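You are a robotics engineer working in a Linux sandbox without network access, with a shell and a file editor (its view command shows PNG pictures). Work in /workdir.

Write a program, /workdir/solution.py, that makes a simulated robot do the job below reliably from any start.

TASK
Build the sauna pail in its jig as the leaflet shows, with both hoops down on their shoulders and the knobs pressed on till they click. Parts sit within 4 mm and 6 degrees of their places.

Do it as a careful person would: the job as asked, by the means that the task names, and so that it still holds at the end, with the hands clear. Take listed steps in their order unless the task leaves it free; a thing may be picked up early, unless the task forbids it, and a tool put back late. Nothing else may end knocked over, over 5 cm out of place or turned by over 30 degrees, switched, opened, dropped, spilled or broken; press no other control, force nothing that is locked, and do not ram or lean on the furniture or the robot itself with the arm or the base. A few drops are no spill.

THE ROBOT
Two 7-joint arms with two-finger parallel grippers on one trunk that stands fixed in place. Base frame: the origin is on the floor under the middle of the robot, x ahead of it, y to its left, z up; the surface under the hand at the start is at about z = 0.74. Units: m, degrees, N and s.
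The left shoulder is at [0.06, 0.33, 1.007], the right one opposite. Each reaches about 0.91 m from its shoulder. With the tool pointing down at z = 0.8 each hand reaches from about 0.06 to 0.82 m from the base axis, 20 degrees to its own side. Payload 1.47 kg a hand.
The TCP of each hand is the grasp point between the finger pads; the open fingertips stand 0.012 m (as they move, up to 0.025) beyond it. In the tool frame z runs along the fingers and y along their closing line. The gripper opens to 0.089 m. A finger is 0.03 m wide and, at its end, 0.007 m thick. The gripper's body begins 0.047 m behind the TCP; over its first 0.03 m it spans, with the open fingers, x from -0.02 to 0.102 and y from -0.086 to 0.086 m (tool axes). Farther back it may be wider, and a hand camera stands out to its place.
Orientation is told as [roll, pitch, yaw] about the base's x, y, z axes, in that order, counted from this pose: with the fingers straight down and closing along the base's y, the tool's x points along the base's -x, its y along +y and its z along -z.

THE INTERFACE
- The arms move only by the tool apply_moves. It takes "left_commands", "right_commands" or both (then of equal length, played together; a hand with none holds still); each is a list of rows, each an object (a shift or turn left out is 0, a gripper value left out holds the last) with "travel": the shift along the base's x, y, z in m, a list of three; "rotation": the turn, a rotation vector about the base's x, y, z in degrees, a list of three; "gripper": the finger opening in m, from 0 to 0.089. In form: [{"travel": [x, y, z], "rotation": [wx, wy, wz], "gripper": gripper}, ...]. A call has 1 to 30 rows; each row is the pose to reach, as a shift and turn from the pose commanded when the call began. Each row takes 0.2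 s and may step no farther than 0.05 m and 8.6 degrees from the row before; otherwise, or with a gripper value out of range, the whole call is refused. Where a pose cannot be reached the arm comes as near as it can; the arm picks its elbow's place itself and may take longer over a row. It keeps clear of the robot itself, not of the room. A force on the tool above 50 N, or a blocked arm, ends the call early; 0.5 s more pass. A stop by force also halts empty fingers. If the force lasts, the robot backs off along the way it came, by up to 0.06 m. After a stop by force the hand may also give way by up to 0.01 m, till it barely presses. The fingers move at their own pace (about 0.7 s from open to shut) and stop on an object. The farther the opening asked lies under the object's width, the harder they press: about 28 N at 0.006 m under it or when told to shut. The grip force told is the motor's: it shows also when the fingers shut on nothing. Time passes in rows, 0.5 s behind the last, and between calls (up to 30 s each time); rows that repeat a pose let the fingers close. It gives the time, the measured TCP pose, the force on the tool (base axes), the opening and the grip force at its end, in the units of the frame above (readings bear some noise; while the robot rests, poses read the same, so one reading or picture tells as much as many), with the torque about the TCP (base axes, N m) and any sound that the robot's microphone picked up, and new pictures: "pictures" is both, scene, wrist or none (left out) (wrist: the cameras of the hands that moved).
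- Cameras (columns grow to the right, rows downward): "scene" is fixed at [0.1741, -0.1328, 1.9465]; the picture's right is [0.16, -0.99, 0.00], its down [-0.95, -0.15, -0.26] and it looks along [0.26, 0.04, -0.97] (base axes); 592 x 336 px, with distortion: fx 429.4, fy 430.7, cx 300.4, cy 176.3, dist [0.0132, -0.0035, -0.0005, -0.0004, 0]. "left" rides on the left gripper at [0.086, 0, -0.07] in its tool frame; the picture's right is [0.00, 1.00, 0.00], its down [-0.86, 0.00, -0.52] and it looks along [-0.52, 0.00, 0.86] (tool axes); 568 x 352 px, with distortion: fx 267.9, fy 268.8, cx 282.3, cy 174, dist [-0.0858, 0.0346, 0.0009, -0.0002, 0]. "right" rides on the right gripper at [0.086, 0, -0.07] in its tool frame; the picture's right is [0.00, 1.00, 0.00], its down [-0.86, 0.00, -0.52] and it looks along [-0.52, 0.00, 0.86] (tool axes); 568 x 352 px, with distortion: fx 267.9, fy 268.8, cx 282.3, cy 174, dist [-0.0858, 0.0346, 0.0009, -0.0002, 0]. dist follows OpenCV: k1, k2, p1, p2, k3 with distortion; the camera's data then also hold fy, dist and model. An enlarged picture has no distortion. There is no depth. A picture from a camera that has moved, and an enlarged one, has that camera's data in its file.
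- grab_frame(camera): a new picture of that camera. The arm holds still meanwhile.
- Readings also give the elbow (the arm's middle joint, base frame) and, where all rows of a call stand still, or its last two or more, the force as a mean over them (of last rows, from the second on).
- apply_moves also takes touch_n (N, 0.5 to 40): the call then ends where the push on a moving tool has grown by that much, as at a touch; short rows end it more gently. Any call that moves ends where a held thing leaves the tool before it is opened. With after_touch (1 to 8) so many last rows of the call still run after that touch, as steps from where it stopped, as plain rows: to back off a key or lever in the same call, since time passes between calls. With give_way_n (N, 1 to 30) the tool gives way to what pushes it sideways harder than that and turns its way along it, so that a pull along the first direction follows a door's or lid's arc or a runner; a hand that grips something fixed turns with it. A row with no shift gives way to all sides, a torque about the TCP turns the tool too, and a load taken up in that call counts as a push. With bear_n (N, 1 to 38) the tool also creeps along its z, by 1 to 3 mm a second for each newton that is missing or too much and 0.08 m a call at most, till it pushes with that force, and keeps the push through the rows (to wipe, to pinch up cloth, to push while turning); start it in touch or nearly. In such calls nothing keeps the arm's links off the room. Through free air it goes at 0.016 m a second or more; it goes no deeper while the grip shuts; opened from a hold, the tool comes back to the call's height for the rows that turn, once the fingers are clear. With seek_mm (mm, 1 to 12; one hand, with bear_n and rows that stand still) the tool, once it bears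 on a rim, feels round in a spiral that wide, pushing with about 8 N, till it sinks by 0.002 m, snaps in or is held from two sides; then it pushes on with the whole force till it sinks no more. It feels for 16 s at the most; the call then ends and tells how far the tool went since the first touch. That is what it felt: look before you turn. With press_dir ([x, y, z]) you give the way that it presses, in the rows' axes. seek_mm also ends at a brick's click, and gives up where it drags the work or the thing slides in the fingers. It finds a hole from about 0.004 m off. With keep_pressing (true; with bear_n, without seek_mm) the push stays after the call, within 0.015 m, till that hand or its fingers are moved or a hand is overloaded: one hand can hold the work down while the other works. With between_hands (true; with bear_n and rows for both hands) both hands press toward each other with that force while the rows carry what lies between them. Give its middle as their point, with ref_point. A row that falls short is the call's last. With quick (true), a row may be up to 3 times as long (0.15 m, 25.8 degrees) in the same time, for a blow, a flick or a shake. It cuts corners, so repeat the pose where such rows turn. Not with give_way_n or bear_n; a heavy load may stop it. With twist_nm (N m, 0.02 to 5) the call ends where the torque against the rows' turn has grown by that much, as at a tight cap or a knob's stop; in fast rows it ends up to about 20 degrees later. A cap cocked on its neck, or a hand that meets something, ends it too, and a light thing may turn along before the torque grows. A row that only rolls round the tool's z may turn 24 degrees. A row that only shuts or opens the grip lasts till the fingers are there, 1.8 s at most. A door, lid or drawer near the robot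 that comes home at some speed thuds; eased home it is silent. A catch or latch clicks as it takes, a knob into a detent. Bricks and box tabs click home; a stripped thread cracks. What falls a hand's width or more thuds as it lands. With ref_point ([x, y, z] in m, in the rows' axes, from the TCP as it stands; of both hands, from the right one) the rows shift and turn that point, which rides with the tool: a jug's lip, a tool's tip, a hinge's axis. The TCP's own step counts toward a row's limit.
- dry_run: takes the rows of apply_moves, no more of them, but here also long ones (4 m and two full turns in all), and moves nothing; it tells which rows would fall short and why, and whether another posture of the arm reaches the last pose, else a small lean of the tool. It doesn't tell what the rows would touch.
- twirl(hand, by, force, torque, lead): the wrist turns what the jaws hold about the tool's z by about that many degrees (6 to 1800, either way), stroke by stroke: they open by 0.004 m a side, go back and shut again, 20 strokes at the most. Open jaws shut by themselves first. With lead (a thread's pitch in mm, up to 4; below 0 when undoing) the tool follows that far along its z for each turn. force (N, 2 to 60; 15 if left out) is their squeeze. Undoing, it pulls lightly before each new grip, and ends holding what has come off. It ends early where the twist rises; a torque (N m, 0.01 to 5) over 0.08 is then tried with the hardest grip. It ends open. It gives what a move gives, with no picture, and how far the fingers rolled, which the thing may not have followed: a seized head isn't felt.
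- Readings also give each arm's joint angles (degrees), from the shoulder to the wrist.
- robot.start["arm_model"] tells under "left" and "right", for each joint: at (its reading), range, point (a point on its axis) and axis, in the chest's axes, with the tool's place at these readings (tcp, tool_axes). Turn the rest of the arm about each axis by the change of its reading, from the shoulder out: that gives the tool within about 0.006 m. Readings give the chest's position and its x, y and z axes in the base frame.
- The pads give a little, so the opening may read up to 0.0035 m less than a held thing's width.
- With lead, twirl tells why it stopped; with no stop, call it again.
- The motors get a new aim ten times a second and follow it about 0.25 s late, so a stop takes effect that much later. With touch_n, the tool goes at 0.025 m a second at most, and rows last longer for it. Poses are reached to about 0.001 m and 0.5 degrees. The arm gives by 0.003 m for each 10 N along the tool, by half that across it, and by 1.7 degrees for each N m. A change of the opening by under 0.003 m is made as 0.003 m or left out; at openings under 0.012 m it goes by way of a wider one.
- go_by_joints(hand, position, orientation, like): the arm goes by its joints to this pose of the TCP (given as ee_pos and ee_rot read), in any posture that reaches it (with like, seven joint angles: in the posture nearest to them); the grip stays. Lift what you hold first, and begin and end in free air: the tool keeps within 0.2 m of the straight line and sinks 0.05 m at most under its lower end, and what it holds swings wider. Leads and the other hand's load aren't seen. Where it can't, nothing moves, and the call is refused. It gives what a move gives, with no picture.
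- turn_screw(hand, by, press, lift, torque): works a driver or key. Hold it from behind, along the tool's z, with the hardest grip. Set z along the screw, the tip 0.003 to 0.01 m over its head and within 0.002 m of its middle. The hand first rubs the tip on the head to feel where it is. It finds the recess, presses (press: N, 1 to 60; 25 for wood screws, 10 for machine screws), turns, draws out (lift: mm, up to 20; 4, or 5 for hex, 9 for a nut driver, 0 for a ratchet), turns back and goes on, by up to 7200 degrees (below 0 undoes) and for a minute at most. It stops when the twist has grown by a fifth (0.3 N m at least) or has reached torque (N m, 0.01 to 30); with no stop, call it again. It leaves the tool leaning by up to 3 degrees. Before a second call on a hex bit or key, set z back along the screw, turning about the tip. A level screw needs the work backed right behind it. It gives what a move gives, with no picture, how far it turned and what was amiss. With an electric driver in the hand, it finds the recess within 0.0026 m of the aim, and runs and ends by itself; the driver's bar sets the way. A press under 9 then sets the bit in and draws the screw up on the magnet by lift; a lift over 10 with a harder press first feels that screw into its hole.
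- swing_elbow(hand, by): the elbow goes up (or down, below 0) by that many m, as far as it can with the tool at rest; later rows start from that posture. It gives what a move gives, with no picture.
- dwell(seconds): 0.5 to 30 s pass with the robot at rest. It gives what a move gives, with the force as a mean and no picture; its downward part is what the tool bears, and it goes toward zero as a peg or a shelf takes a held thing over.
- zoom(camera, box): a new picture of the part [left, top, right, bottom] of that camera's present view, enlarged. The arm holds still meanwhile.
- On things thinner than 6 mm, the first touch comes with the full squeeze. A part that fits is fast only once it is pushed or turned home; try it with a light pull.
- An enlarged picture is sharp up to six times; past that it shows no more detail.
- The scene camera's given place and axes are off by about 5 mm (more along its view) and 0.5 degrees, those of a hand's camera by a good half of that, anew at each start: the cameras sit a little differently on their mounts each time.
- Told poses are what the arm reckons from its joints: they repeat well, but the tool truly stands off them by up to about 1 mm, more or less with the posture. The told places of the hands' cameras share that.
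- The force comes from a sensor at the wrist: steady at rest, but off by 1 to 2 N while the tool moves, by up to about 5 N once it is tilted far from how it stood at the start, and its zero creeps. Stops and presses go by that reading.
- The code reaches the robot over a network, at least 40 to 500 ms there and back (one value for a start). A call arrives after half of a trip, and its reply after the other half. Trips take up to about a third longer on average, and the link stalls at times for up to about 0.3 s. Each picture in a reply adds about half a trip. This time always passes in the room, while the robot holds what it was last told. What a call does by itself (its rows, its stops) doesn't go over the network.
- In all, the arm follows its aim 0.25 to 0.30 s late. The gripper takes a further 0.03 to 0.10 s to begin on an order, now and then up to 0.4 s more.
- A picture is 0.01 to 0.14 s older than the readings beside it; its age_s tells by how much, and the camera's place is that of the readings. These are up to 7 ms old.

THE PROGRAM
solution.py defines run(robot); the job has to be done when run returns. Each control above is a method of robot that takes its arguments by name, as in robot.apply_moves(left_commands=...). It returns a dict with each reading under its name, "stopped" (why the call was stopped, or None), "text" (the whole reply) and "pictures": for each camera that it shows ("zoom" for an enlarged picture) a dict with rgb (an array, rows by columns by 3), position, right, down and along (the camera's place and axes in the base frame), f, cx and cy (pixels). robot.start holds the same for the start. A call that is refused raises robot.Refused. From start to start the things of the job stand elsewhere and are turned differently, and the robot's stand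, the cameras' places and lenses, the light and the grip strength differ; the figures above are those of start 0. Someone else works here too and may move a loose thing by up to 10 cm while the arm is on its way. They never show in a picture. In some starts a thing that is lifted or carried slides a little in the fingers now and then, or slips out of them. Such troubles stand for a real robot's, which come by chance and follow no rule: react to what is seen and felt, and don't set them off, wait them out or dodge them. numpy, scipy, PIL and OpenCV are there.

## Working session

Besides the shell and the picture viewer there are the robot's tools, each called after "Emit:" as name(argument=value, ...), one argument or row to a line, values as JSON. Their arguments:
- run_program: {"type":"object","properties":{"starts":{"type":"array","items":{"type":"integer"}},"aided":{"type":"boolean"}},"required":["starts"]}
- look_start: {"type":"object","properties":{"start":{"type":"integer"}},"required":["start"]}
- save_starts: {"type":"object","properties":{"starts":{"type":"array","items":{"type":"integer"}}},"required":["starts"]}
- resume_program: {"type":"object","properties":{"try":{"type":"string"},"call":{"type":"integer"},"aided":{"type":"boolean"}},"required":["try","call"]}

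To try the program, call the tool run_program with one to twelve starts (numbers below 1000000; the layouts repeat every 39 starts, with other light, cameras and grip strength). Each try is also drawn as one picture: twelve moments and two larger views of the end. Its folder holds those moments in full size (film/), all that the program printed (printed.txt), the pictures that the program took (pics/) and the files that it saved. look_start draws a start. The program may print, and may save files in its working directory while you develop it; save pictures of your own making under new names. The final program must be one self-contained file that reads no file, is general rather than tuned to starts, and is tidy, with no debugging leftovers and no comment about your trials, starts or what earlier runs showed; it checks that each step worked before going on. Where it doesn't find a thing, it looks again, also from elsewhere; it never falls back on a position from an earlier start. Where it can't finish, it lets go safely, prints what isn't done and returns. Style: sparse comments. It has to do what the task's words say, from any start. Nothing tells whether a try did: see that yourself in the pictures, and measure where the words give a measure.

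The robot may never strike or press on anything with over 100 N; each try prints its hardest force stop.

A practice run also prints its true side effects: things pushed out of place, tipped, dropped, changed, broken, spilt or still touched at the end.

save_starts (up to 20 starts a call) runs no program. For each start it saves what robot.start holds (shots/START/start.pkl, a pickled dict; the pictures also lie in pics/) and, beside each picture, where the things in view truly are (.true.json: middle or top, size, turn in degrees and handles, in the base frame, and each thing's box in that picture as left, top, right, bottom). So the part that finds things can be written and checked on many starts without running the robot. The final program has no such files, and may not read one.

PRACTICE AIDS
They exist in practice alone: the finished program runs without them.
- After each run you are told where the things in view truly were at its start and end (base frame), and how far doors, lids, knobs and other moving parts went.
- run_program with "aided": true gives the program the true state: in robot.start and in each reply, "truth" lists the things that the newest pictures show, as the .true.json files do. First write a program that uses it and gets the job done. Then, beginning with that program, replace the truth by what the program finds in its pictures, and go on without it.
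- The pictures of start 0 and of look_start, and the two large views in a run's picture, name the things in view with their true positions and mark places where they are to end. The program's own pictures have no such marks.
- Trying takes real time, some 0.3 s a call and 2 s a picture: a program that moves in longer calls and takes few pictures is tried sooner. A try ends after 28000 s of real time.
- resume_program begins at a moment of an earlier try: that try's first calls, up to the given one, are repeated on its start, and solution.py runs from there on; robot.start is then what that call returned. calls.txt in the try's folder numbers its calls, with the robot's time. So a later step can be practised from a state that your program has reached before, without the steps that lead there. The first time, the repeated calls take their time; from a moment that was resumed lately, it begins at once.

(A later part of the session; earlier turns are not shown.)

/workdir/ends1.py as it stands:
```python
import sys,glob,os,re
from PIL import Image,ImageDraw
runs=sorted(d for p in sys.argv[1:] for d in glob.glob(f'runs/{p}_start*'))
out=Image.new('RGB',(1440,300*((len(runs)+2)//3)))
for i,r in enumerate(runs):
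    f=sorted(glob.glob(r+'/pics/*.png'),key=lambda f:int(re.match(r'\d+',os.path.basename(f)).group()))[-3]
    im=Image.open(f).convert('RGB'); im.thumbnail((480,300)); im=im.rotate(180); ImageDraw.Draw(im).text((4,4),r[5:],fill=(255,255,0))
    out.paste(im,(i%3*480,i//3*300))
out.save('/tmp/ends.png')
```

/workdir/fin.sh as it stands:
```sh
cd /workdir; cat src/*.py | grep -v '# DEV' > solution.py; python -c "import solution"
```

```bash
cd /workdir && sh fin.sh && awk 'length>120' solution.py | wc -l && wc -l solution.py && python -m py_compile solution.py && cp solution.py v/final_071.py && rm -rf v/src_071 && cp -r src v/src_071 && diff v/final_066.py solution.py; grep -n "DEV\|open(\|imwrite\|truth" solution.py | head
```

```text
0
2510 solution.py
762a763,766
>     def station(self, stave):
>         """Where a stave stands round the ring, counted in slots."""
>         return (heading(put(inv(self.jig), stave.middle)) - 90) / PITCH
> 
764c768
<         return self.slot(round((heading(put(inv(self.jig), stave.T[:3, 3])) - 90) / PITCH))
---
>         return self.slot(round(self.station(stave)))
1035a1040,1041
>                 if close and thing.kind == 'short':
>                     best.T = self.between_joints(best, near)
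1047a1054,1070
>     def between_joints(self, stave, views):
>         """A short stave's pose, turned round the ring till the ends of its top meet the dark joints."""
>         ends = np.array([[(x, side * (half + 0.2 * x), 124.2) for x in (-1, 1, 3) for side in (1, -1)]
>                          for half in (13.3, 15.1)]) * MM
> 
>         def turned(angle):
>             return self.jig @ pose(R=rz(angle)) @ inv(self.jig) @ stave.T
> 
>         def contrast(angle):
>             points, steps = put(turned(angle), ends), []
>             for view in views:
>                 wood, joint = sample(view.tone, view.project(points)).sum(-1)
>                 steps.append(np.clip(wood / joint - 1, -0.2, 0.2) @ view.shows(stave, points[0]))
>             return sum(steps) - 0.02 * abs(angle)
> 
>         return turned(max(np.arange(-6, 6.1, 0.2), key=contrast))
> 
2262,2264c2285,2293
<     def stand_up(self, stave):
<         """The fingers go round a leaning stave's top, draw it to where it belongs and shut on it there."""
<         T, top = self.scene.slot_of(stave), min(2 * stave.solid.middle[2], NECK_TOP * MM) * UP
---
>     def astray(self):
>         """The staves that have been pushed round the ring, the farthest first."""
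>         def off(stave):
>             return abs(put(inv(self.scene.slot_of(stave)), stave.middle)[1])
>         return sorted((stave for stave in self.staves() if off(stave) > 0.0024), key=off, reverse=True)
> 
>     def stand_up(self, stave, T):
>         """The fingers go round a stave's top, draw it upright to T, shut on it there and slide it to its slot."""
>         home, top = self.scene.slot_of(stave), min(2 * stave.solid.middle[2], NECK_TOP * MM) * UP
2273c2302
<         visit.opening = visit.grasp.opening
---
>         visit.opening, hold = visit.grasp.opening, pose(R=ry(-0.3)) @ visit.grasp.T
2275c2304,2306
<         self.close_on(visit, visit.tool, T @ pose(R=ry(-0.3)) @ visit.grasp.T)
---
>         self.close_on(visit, visit.tool, T @ hold)
>         if gap(T, home)[0] > MM:
>             self.rig.move(visit.hand, home @ hold, step=0.001, touch_n=5)
2278c2309
<         stave.T = T
---
>         stave.T = home
2281c2312,2316
<         """Stands up the staves that lean so far that a hoop would catch on them. What lies against them goes first."""
---
>         """Sets right the staves that lean so far that a hoop would catch on them, then those that stand astray.
> 
>         What lies against them goes first.
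>         """
>         scene = self.scene
2284,2285c2319,2320
<             leaning, across = self.leaning(0.0016), self.scene.across_jig()
<             if not leaning:
---
>             leaning, astray, across = self.leaning(0.0016), self.astray(), scene.across_jig()
>             if not leaning and not astray:
2288,2289c2323,2324
<                 for stave in leaning:
<                     self.stand_up(stave)
---
>                 for stave in leaning or astray:
>                     self.stand_up(stave, scene.slot_of(stave) if leaning else scene.slot(scene.station(stave)))
```

Emit:
run_program(
  starts=[435,436,437,438,439,440],
)

```text
start 435: the program ran to its end; ended at 1285 s after 800 calls; force stops 0; side effects: none; picture: runs/071_start435/film.png
truly, at the start (base frame, m): tall brown stave middle [0.424, -0.186, 0.839], turned -49.0 degrees; short pale stave middle [0.657, 0.0, 0.802], turned 99.0 degrees; short pale stave middle [0.656, -0.169, 0.802], turned -17.0 degrees; short pale stave middle [0.311, -0.102, 0.802], turned 24.0 degrees; short pale stave middle [0.433, -0.491, 0.802], turned 108.0 degrees; short pale stave middle [0.469, -0.408, 0.802], turned -176.0 degrees; short pale stave middle [0.29, -0.308, 0.802], turned 71.0 degrees; tall brown stave middle [0.344, 0.245, 0.839], turned -88.0 degrees; short pale stave middle [0.661, 0.118, 0.802], turned -104.0 degrees; short pale stave middle [0.536, 0.021, 0.802], turned -102.0 degrees; short pale stave middle [0.318, 0.021, 0.802], turned -171.0 degrees; short pale stave middle [0.605, -0.052, 0.802], turned 89.0 degrees; short pale stave middle [0.319, 0.365, 0.802], turned 18.0 degrees; short pale stave middle [0.365, -0.124, 0.802], turned -130.0 degrees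; wide copper hoop middle [0.686, 0.304, 0.748], turned -83.0 degrees; narrow copper hoop middle [0.61, -0.428, 0.748], turned 178.0 degrees
truly, at the end (base frame, m): tall brown stave middle [0.481, -0.156, 0.849], turned -90.0 degrees; short pale stave middle [0.554, -0.063, 0.812], turned 13.0 degrees; short pale stave middle [0.407, -0.098, 0.812], turned -167.0 degrees; short pale stave middle [0.513, -0.148, 0.812], turned -64.0 degrees; short pale stave middle [0.406, -0.064, 0.812], turned 167.0 degrees; short pale stave middle [0.448, -0.011, 0.812], turned 115.0 degrees; short pale stave middle [0.514, -0.012, 0.813], turned 64.0 degrees; tall brown stave middle [0.481, -0.005, 0.849], turned 89.0 degrees; short pale stave middle [0.422, -0.128, 0.812], turned -142.0 degrees; short pale stave middle [0.554, -0.097, 0.812], turned -13.0 degrees; short pale stave middle [0.54, -0.033, 0.812], turned 38.0 degrees; short pale stave middle [0.422, -0.032, 0.812], turned 142.0 degrees; short pale stave middle [0.449, -0.148, 0.812], turned -115.0 degrees; short pale stave middle [0.539, -0.127, 0.812], turned -38.0 degrees; wide copper hoop middle [0.48, -0.08, 0.788], turned -128.0 degrees; narrow copper hoop middle [0.48, -0.08, 0.854], turned -89.0 degrees
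The pail is built.

start 436: the program ran to its end; ended at 2021 s after 1129 calls; force stops 0; side effects: none; picture: runs/071_start436/film.png
truly, at the start (base frame, m): tall brown stave middle [0.569, 0.004, 0.839], turned -78.0 degrees; short pale stave middle [0.473, -0.144, 0.802], turned 124.0 degrees; short pale stave middle [0.411, -0.142, 0.802], turned 66.0 degrees; short pale stave middle [0.578, -0.113, 0.802], turned -22.0 degrees; short pale stave middle [0.267, -0.025, 0.802], turned 87.0 degrees; short pale stave middle [0.577, -0.31, 0.802], turned 176.0 degrees; short pale stave middle [0.26, -0.476, 0.802], turned 64.0 degrees; tall brown stave middle [0.537, 0.072, 0.839], turned 16.0 degrees; short pale stave middle [0.629, -0.003, 0.802], turned 179.0 degrees; short pale stave middle [0.603, 0.134, 0.802], turned -95.0 degrees; short pale stave middle [0.271, 0.027, 0.802], turned 22.0 degrees; short pale stave middle [0.345, 0.084, 0.802], turned -89.0 degrees; short pale stave middle [0.262, 0.287, 0.802], turned -135.0 degrees; short pale stave middle [0.467, 0.113, 0.802], turned -106.0 degrees; wide copper hoop middle [0.539, 0.366, 0.748], turned -160.0 degrees; narrow copper hoop middle [0.465, -0.408, 0.748], turned -90.0 degrees
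truly, at the end (base frame, m): tall brown stave middle [0.429, 0.045, 0.849], turned 90.0 degrees; short pale stave middle [0.371, -0.077, 0.812], turned -142.0 degrees; short pale stave middle [0.371, 0.018, 0.812], turned 141.0 degrees; short pale stave middle [0.397, 0.038, 0.812], turned 115.0 degrees; short pale stave middle [0.488, 0.018, 0.812], turned 39.0 degrees; short pale stave middle [0.356, -0.046, 0.812], turned -168.0 degrees; short pale stave middle [0.462, 0.039, 0.813], turned 65.0 degrees; tall brown stave middle [0.431, -0.106, 0.849], turned -89.0 degrees; short pale stave middle [0.356, -0.012, 0.812], turned 167.0 degrees; short pale stave middle [0.399, -0.099, 0.812], turned -115.0 degrees; short pale stave middle [0.489, -0.077, 0.812], turned -38.0 degrees; short pale stave middle [0.503, -0.046, 0.812], turned -13.0 degrees; short pale stave middle [0.464, -0.098, 0.812], turned -64.0 degrees; short pale stave middle [0.503, -0.012, 0.812], turned 13.0 degrees; wide copper hoop middle [0.429, -0.03, 0.788], turned 68.0 degrees; narrow copper hoop middle [0.43, -0.03, 0.854], turned 6.0 degrees
Looking again: stopped (left hand): the held thing left the tool; the commanded pose is now the measured one.
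Looking again: stopped (right hand): the held thing left the tool; the commanded pose is now the measured one.
Looking again: a short stave is gone.
Looking again: stopped in row 12 (left hand): the held thing left the tool; the commanded pose is now the measured one.
The pail is built.

start 437: the program ran to its end; ended at 1479 s after 849 calls; force stops 0; side effects: none; picture: runs/071_start437/film.png
truly, at the start (base frame, m): tall brown stave middle [0.547, 0.033, 0.839], turned -179.0 degrees; short pale stave middle [0.541, -0.251, 0.802], turned 104.0 degrees; short pale stave middle [0.301, -0.139, 0.802], turned 128.0 degrees; short pale stave middle [0.343, -0.361, 0.802], turned 177.0 degrees; short pale stave middle [0.351, -0.147, 0.802], turned 157.0 degrees; short pale stave middle [0.3, -0.36, 0.802], turned 91.0 degrees; short pale stave middle [0.244, -0.237, 0.802], turned -120.0 degrees; tall brown stave middle [0.587, 0.18, 0.839], turned 86.0 degrees; short pale stave middle [0.589, 0.014, 0.802], turned 25.0 degrees; short pale stave middle [0.256, -0.09, 0.802], turned -111.0 degrees; short pale stave middle [0.275, 0.205, 0.802], turned -158.0 degrees; short pale stave middle [0.554, -0.077, 0.802], turned -158.0 degrees; short pale stave middle [0.3, 0.07, 0.802], turned -132.0 degrees; short pale stave middle [0.281, 0.277, 0.802], turned 135.0 degrees; wide copper hoop middle [0.486, 0.316, 0.748], turned 166.0 degrees; narrow copper hoop middle [0.41, -0.526, 0.748], turned 64.0 degrees
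truly, at the end (base frame, m): tall brown stave middle [0.43, -0.106, 0.849], turned -90.0 degrees; short pale stave middle [0.356, -0.047, 0.812], turned -167.0 degrees; short pale stave middle [0.488, -0.078, 0.812], turned -39.0 degrees; short pale stave middle [0.356, -0.013, 0.812], turned 167.0 degrees; short pale stave middle [0.371, 0.018, 0.812], turned 142.0 degrees; short pale stave middle [0.397, -0.099, 0.812], turned -115.0 degrees; short pale stave middle [0.397, 0.038, 0.812], turned 116.0 degrees; tall brown stave middle [0.43, 0.046, 0.849], turned 90.0 degrees; short pale stave middle [0.37, -0.077, 0.812], turned -141.0 degrees; short pale stave middle [0.462, -0.099, 0.812], turned -65.0 degrees; short pale stave middle [0.503, -0.012, 0.812], turned 14.0 degrees; short pale stave middle [0.503, -0.047, 0.812], turned -13.0 degrees; short pale stave middle [0.488, 0.018, 0.812], turned 39.0 degrees; short pale stave middle [0.462, 0.038, 0.812], turned 64.0 degrees; wide copper hoop middle [0.429, -0.03, 0.788], turned -73.0 degrees; narrow copper hoop middle [0.43, -0.03, 0.854], turned -102.0 degrees
Looking again: stopped (left hand): the held thing left the tool; the commanded pose is now the measured one.
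The pail is built.

start 438: the program ran to its end; ended at 1318 s after 812 calls; force stops 0; side effects: none; picture: runs/071_start438/film.png
truly, at the start (base frame, m): tall brown stave middle [0.446, -0.147, 0.839], turned 46.0 degrees; short pale stave middle [0.707, -0.31, 0.802], turned -79.0 degrees; short pale stave middle [0.454, -0.476, 0.802], turned 121.0 degrees; short pale stave middle [0.343, -0.371, 0.802], turned -125.0 degrees; short pale stave middle [0.364, -0.013, 0.802], turned 42.0 degrees; short pale stave middle [0.331, -0.424, 0.802], turned 162.0 degrees; short pale stave middle [0.649, -0.152, 0.802], turned 102.0 degrees; tall brown stave middle [0.375, 0.092, 0.839], turned -73.0 degrees; short pale stave middle [0.667, -0.091, 0.802], turned 88.0 degrees; short pale stave middle [0.398, 0.238, 0.802], turned -163.0 degrees; short pale stave middle [0.674, 0.114, 0.802], turned -75.0 degrees; short pale stave middle [0.702, 0.064, 0.802], turned 64.0 degrees; short pale stave middle [0.358, 0.368, 0.802], turned -128.0 degrees; short pale stave middle [0.358, -0.091, 0.802], turned 167.0 degrees; wide copper hoop middle [0.693, 0.363, 0.748], turned -94.0 degrees; narrow copper hoop middle [0.575, -0.388, 0.748], turned -91.0 degrees
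truly, at the end (base frame, m): tall brown stave middle [0.531, -0.106, 0.849], turned -90.0 degrees; short pale stave middle [0.473, -0.078, 0.812], turned -141.0 degrees; short pale stave middle [0.499, -0.099, 0.813], turned -115.0 degrees; short pale stave middle [0.563, -0.099, 0.812], turned -64.0 degrees; short pale stave middle [0.604, -0.014, 0.812], turned 12.0 degrees; short pale stave middle [0.564, 0.038, 0.812], turned 64.0 degrees; short pale stave middle [0.498, 0.038, 0.812], turned 116.0 degrees; tall brown stave middle [0.531, 0.045, 0.849], turned 91.0 degrees; short pale stave middle [0.472, 0.017, 0.812], turned 141.0 degrees; short pale stave middle [0.604, -0.047, 0.812], turned -13.0 degrees; short pale stave middle [0.456, -0.013, 0.812], turned 167.0 degrees; short pale stave middle [0.457, -0.047, 0.812], turned -167.0 degrees; short pale stave middle [0.59, 0.016, 0.812], turned 38.0 degrees; short pale stave middle [0.589, -0.078, 0.812], turned -39.0 degrees; wide copper hoop middle [0.53, -0.03, 0.789], turned 86.0 degrees; narrow copper hoop middle [0.531, -0.03, 0.854], turned 19.0 degrees
The pail is built.

start 439: the program ran to its end; ended at 2403 s after 1404 calls; force stops 0; side effects: none; picture: runs/071_start439/film.png
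truly, at the start (base frame, m): tall brown stave middle [0.462, -0.281, 0.772], turned 166.0 degrees; short pale stave middle [0.306, -0.394, 0.802], turned -73.0 degrees; short pale stave middle [0.412, -0.332, 0.802], turned 17.0 degrees; short pale stave middle [0.64, -0.181, 0.802], turned -111.0 degrees; short pale stave middle [0.332, -0.498, 0.802], turned 13.0 degrees; short pale stave middle [0.28, -0.02, 0.802], turned 50.0 degrees; short pale stave middle [0.419, -0.447, 0.802], turned 27.0 degrees; tall brown stave middle [0.346, 0.151, 0.839], turned 169.0 degrees; short pale stave middle [0.633, -0.082, 0.802], turned -26.0 degrees; short pale stave middle [0.296, 0.302, 0.802], turned 96.0 degrees; short pale stave middle [0.621, 0.018, 0.802], turned -46.0 degrees; short pale stave middle [0.29, -0.127, 0.802], turned -146.0 degrees; short pale stave middle [0.53, 0.05, 0.802], turned 94.0 degrees; short pale stave middle [0.576, 0.015, 0.802], turned -177.0 degrees; wide copper hoop middle [0.521, 0.321, 0.748], turned 70.0 degrees; narrow copper hoop middle [0.569, -0.452, 0.748], turned -6.0 degrees
truly, at the end (base frame, m): tall brown stave middle [0.48, -0.156, 0.849], turned -90.0 degrees; short pale stave middle [0.554, -0.063, 0.812], turned 11.0 degrees; short pale stave middle [0.449, -0.012, 0.812], turned 116.0 degrees; short pale stave middle [0.447, -0.148, 0.812], turned -115.0 degrees; short pale stave middle [0.539, -0.128, 0.812], turned -38.0 degrees; short pale stave middle [0.514, -0.012, 0.812], turned 64.0 degrees; short pale stave middle [0.554, -0.097, 0.812], turned -13.0 degrees; tall brown stave middle [0.481, -0.005, 0.849], turned 90.0 degrees; short pale stave middle [0.421, -0.128, 0.812], turned -141.0 degrees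; short pale stave middle [0.54, -0.033, 0.812], turned 38.0 degrees; short pale stave middle [0.407, -0.063, 0.812], turned 167.0 degrees; short pale stave middle [0.513, -0.148, 0.812], turned -65.0 degrees; short pale stave middle [0.422, -0.032, 0.812], turned 141.0 degrees; short pale stave middle [0.406, -0.098, 0.812], turned -167.0 degrees; wide copper hoop middle [0.481, -0.081, 0.789], turned -166.0 degrees; narrow copper hoop middle [0.48, -0.08, 0.854], turned -45.0 degrees
Looking again: a short stave in the pail is out of reach.
Looking again: a short stave in the pail is out of reach.
Looking again: a short stave in the pail is out of reach.
Looking again: a short stave in the pail is out of reach.
Looking again: the knob does not sit in the fingers as it should.
Looking again: the knob does not sit in the fingers as it should.
Looking again: the knob does not sit in the fingers as it should.
Looking again: the knob does not sit in the fingers as it should.
Looking again: a knob does not seem to be in its place.
The pail is built.

start 440: the program ran to its end; ended at 1403 s after 840 calls; force stops 0; side effects: none; picture: runs/071_start440/film.png
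truly, at the start (base frame, m): tall brown stave middle [0.449, -0.269, 0.839], turned -137.0 degrees; short pale stave middle [0.711, -0.113, 0.802], turned 116.0 degrees; short pale stave middle [0.353, -0.36, 0.802], turned 134.0 degrees; short pale stave middle [0.641, -0.104, 0.802], turned -17.0 degrees; short pale stave middle [0.414, 0.054, 0.802], turned -128.0 degrees; short pale stave middle [0.36, -0.046, 0.802], turned -134.0 degrees; short pale stave middle [0.565, -0.163, 0.802], turned 70.0 degrees; tall brown stave middle [0.35, 0.071, 0.839], turned -129.0 degrees; short pale stave middle [0.57, 0.14, 0.777], turned -92.0 degrees; short pale stave middle [0.458, 0.187, 0.802], turned -79.0 degrees; short pale stave middle [0.656, 0.073, 0.802], turned -96.0 degrees; short pale stave middle [0.708, 0.031, 0.802], turned -64.0 degrees; short pale stave middle [0.565, 0.315, 0.802], turned -159.0 degrees; short pale stave middle [0.42, -0.146, 0.802], turned 83.0 degrees; wide copper hoop middle [0.72, 0.316, 0.748], turned -14.0 degrees; narrow copper hoop middle [0.679, -0.388, 0.748], turned -74.0 degrees
truly, at the end (base frame, m): tall brown stave middle [0.531, -0.105, 0.849], turned -89.0 degrees; short pale stave middle [0.604, -0.012, 0.812], turned 13.0 degrees; short pale stave middle [0.563, 0.039, 0.813], turned 65.0 degrees; short pale stave middle [0.498, 0.038, 0.812], turned 115.0 degrees; short pale stave middle [0.588, 0.018, 0.812], turned 39.0 degrees; short pale stave middle [0.564, -0.097, 0.812], turned -64.0 degrees; short pale stave middle [0.604, -0.046, 0.812], turned -12.0 degrees; tall brown stave middle [0.53, 0.046, 0.85], turned 90.0 degrees; short pale stave middle [0.457, -0.047, 0.812], turned -167.0 degrees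; short pale stave middle [0.498, -0.098, 0.812], turned -115.0 degrees; short pale stave middle [0.472, 0.018, 0.812], turned 141.0 degrees; short pale stave middle [0.472, -0.078, 0.812], turned -141.0 degrees; short pale stave middle [0.457, -0.012, 0.812], turned 167.0 degrees; short pale stave middle [0.59, -0.076, 0.812], turned -38.0 degrees; wide copper hoop middle [0.53, -0.03, 0.788], turned -133.0 degrees; narrow copper hoop middle [0.531, -0.03, 0.854], turned -27.0 degrees
Looking again: a handle bar is gone.
The pail is built.
```

```bash
cd /workdir && python ends1.py 071 && python x38.py 071 2>&1 | tail -20; for s in 435 436 437 438 439 440; do ls runs/071_start$s | head -20 | tr '\n' ' '; echo; done
```

```text
071_start435   514 [ -1.4  -1.4  -1.5   0.7   1.1   1.9   1.0   1.1   0.2   0.6   0.4  -0.1  -0.7  -1.0] max 1.9 q 0.29 2s
071_start435   791 [ -1.3  -0.9  -1.2   0.7   0.7   1.3   1.3   1.1   0.6  -0.0   0.1  -0.4  -1.0  -1.2] max 1.3 q 0.21 3s
dropping short 0.06988447604182546 -4.26877461268461
dropping short 0.04935496822709685 -3.7586131610068065
dropping short 0.018726812829774665 -5.145342988644645
dropping short 0.017571117033041404 -6.680486889360273
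dropping short 0.04690704866872933 -5.234600851864287
dropping short 0.05246359302464082 -4.502034502116428
dropping short 0.16420965381252456 -5.328740039931729
071_start436   375 [  0.6  -2.0  -1.5   0.0   0.6   2.1   1.2] max 2.1 q 0.26 3s
071_start436  1118 [  0.5  -0.1  -0.6  -1.2  -0.8   0.1   1.0   0.8   0.2   0.2  -0.2   1.0   1.5   0.6] max 1.5 q 0.23 3s
071_start437   513 [  0.3  -0.2  -0.7  -1.4   0.2   1.0   1.0  -0.2  -1.3  -1.6  -0.7   1.1   1.6   1.1] max 1.6 q 0.31 2s
071_start437   841 [  0.3   0.1  -1.1  -0.7  -0.3  -0.4   0.5  -0.2  -1.0  -1.6  -0.6   1.6   1.3   0.7] max 1.6 q 0.25 3s
071_start438   531 [ -0.0  -0.9  -0.4  -0.2   0.2   1.5   1.3   1.2   0.0   0.1   0.3  -0.7  -1.1  -1.2] max 1.5 q 0.28 2s
071_start438   802 [ -0.8  -1.1  -1.1  -0.6  -0.5   2.0   1.3   1.1   0.5  -0.1  -0.0  -0.1  -0.9  -1.1] max 2.0 q 0.24 3s
071_start439   541 [ -1.0  -1.4  -1.7  -0.5  -0.3   0.4   0.1   0.1  -0.2   0.4   0.3   0.0  -0.4  -0.7] max 1.7 q 0.26 2s
071_start439  1396 [ -1.2  -0.7  -1.9  -0.5   0.6   0.5   0.0  -0.1  -0.6  -0.4   0.2   0.0  -0.3  -1.0] max 1.9 q 0.19 3s
071_start440   547 [ -0.0  -0.9  -1.6  -2.3  -0.8   1.6   1.4   1.4   1.4   0.9   1.8   1.0   0.7   0.1] max 2.3 q 0.29 2s
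071_start440   826 [ -0.2  -1.0  -1.3  -0.8  -0.1   0.8   0.9   0.9   1.0   0.5   0.7   1.1   1.2   0.4] max 1.3 q 0.23 3s
calls.txt film film.png pics printed.txt solution.py 
calls.txt film film.png pics printed.txt solution.py 
calls.txt film film.png pics printed.txt solution.py 
calls.txt film film.png pics printed.txt solution.py 
calls.txt film film.png pics printed.txt solution.py 
calls.txt film film.png pics printed.txt solution.py 
```

View /tmp/ends.png

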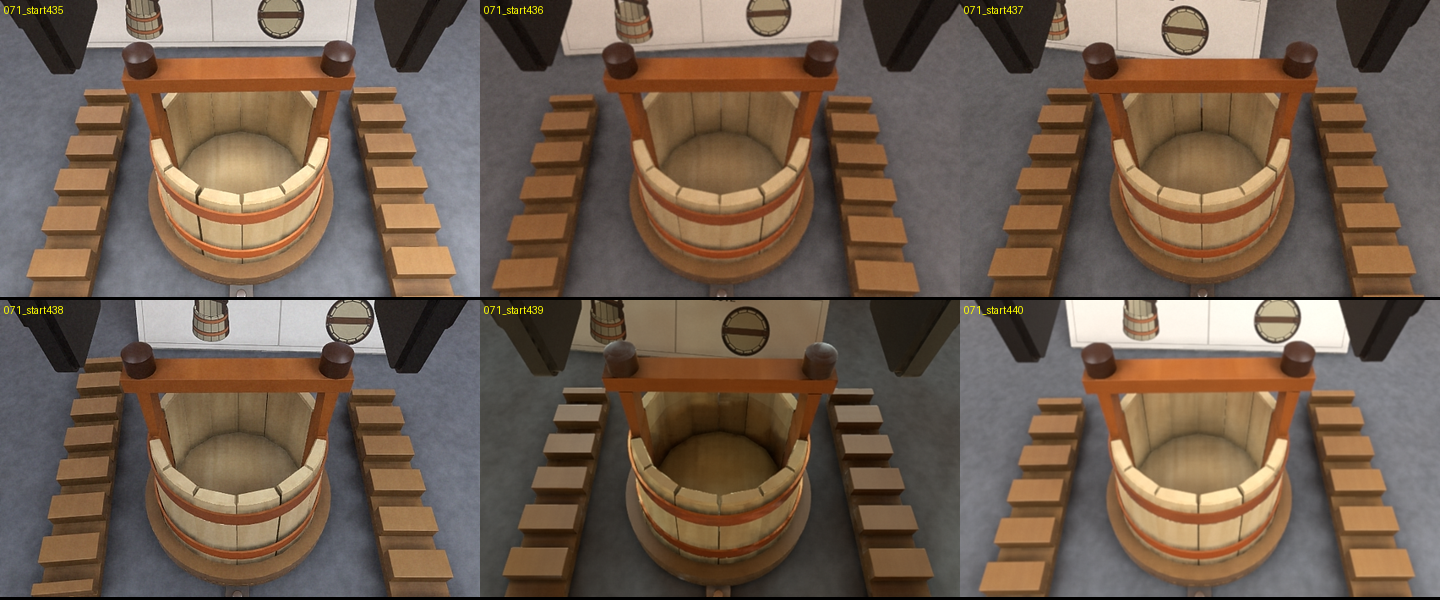

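```bash
cd /workdir && cat x20.py; cat x31.py; grep -n -i "click\|thud\|left the tool" runs/071_start439/calls.txt | cut -c1-220 | head -30; echo; for s in 435 436 437 438 440; do echo $s; grep -n -i "click\|thud\|left the tool" runs/071_start$s/calls.txt | cut -c1-220 | head -12; done; head -5 runs/071_start439/calls.txt | cut -c1-300
```

```text
# the picture before each survey
import glob,json,os,re,sys,numpy as np
from PIL import Image,ImageDraw
ims=[]
for r in sys.argv[1:]:
    fs=sorted(glob.glob(f'runs/{r}/pics/*.json'),key=lambda f:int(re.match(r'\d+',os.path.basename(f)).group()))
    P=[json.load(open(f)) for f in fs]
    pos=np.array([p['position']+p['along'] for p in P])
    first=[i for i in range(5,35) if 'zoom' not in fs[i]]
    calls=[l.split()[-1] for l in open(f'runs/{r}/calls.txt') if l[0].isdigit()]
    k=3;seq=[];
    idx=[j for j,c in enumerate(calls) if c in('grab_frame','zoom')]
    print(r,len(idx),len(fs)-3)
    sv=[calls[j]=='grab_frame' and calls[j-2]=='go_by_joints' and j+1<len(calls) and calls[j+1]=='go_by_joints' for j in idx]
    last=0
    for n in range(30,len(idx)-6):
        if all(sv[n:n+5]):
            if n-last>8:
                f=fs[n+3-1];im=Image.open(f[:-4]+'png').convert('RGB').rotate(180);im.thumbnail((378,235));ImageDraw.Draw(im).text((4,4),r[-3:]+' '+os.path.basename(f)+f' call {idx[n-1]+1}',fill=(255,255,0));ims.append(im)
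            last=n
out=Image.new('RGB',(378*4,235*((len(ims)+3)//4)))
for j,im in enumerate(ims): out.paste(im,(j%4*378,j//4*235))
out.save('/tmp/s.png');print(len(ims))
import glob,json,os,re,sys,numpy as np
from PIL import Image,ImageDraw
r=sys.argv[1];lo,hi=int(sys.argv[2]),int(sys.argv[3])
fs=sorted(glob.glob(f'runs/{r}/pics/*.json'),key=lambda f:int(re.match(r'\d+',os.path.basename(f)).group()))[3:]
calls=[l.split()[-1] for l in open(f'runs/{r}/calls.txt') if l[0].isdigit()]
idx=[j+1 for j,c in enumerate(calls) if c in('grab_frame','zoom')]
ims=[]
for f,c in zip(fs,idx):
    if lo<=c<=hi:
        p=json.load(open(f));print(c,os.path.basename(f),np.round(p['position'],3),np.round(p['along'],2))
        im=Image.open(f[:-4]+'png').convert('RGB').rotate(180);im.thumbnail((500,310));ImageDraw.Draw(im).text((4,4),f'call {c}',fill=(255,255,0));ims.append(im)
out=Image.new('RGB',(500*3,310*((len(ims)+2)//3)))
for j,im in enumerate(ims): out.paste(im,(j%3*500,j//3*310))
out.save('/tmp/s.png')

435
436
437
438
440
1 5.3 s go_by_joints
2 10.5 s go_by_joints
3 16.0 s go_by_joints
4 17.0 s dwell
5 17.1 s grab_frame
```

```bash
cd /workdir && python x20.py 071_start436 071_start437 071_start439 071_start440; cat runs/071_start439/printed.txt
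```

```text
071_start436 219 219
071_start437 152 152
071_start439 303 303
071_start440 148 148
12
Looking again: a short stave in the pail is out of reach.
Looking again: a short stave in the pail is out of reach.
Looking again: a short stave in the pail is out of reach.
Looking again: a short stave in the pail is out of reach.
Looking again: the knob does not sit in the fingers as it should.
Looking again: the knob does not sit in the fingers as it should.
Looking again: the knob does not sit in the fingers as it should.
Looking again: the knob does not sit in the fingers as it should.
Looking again: a knob does not seem to be in its place.
The pail is built.
```

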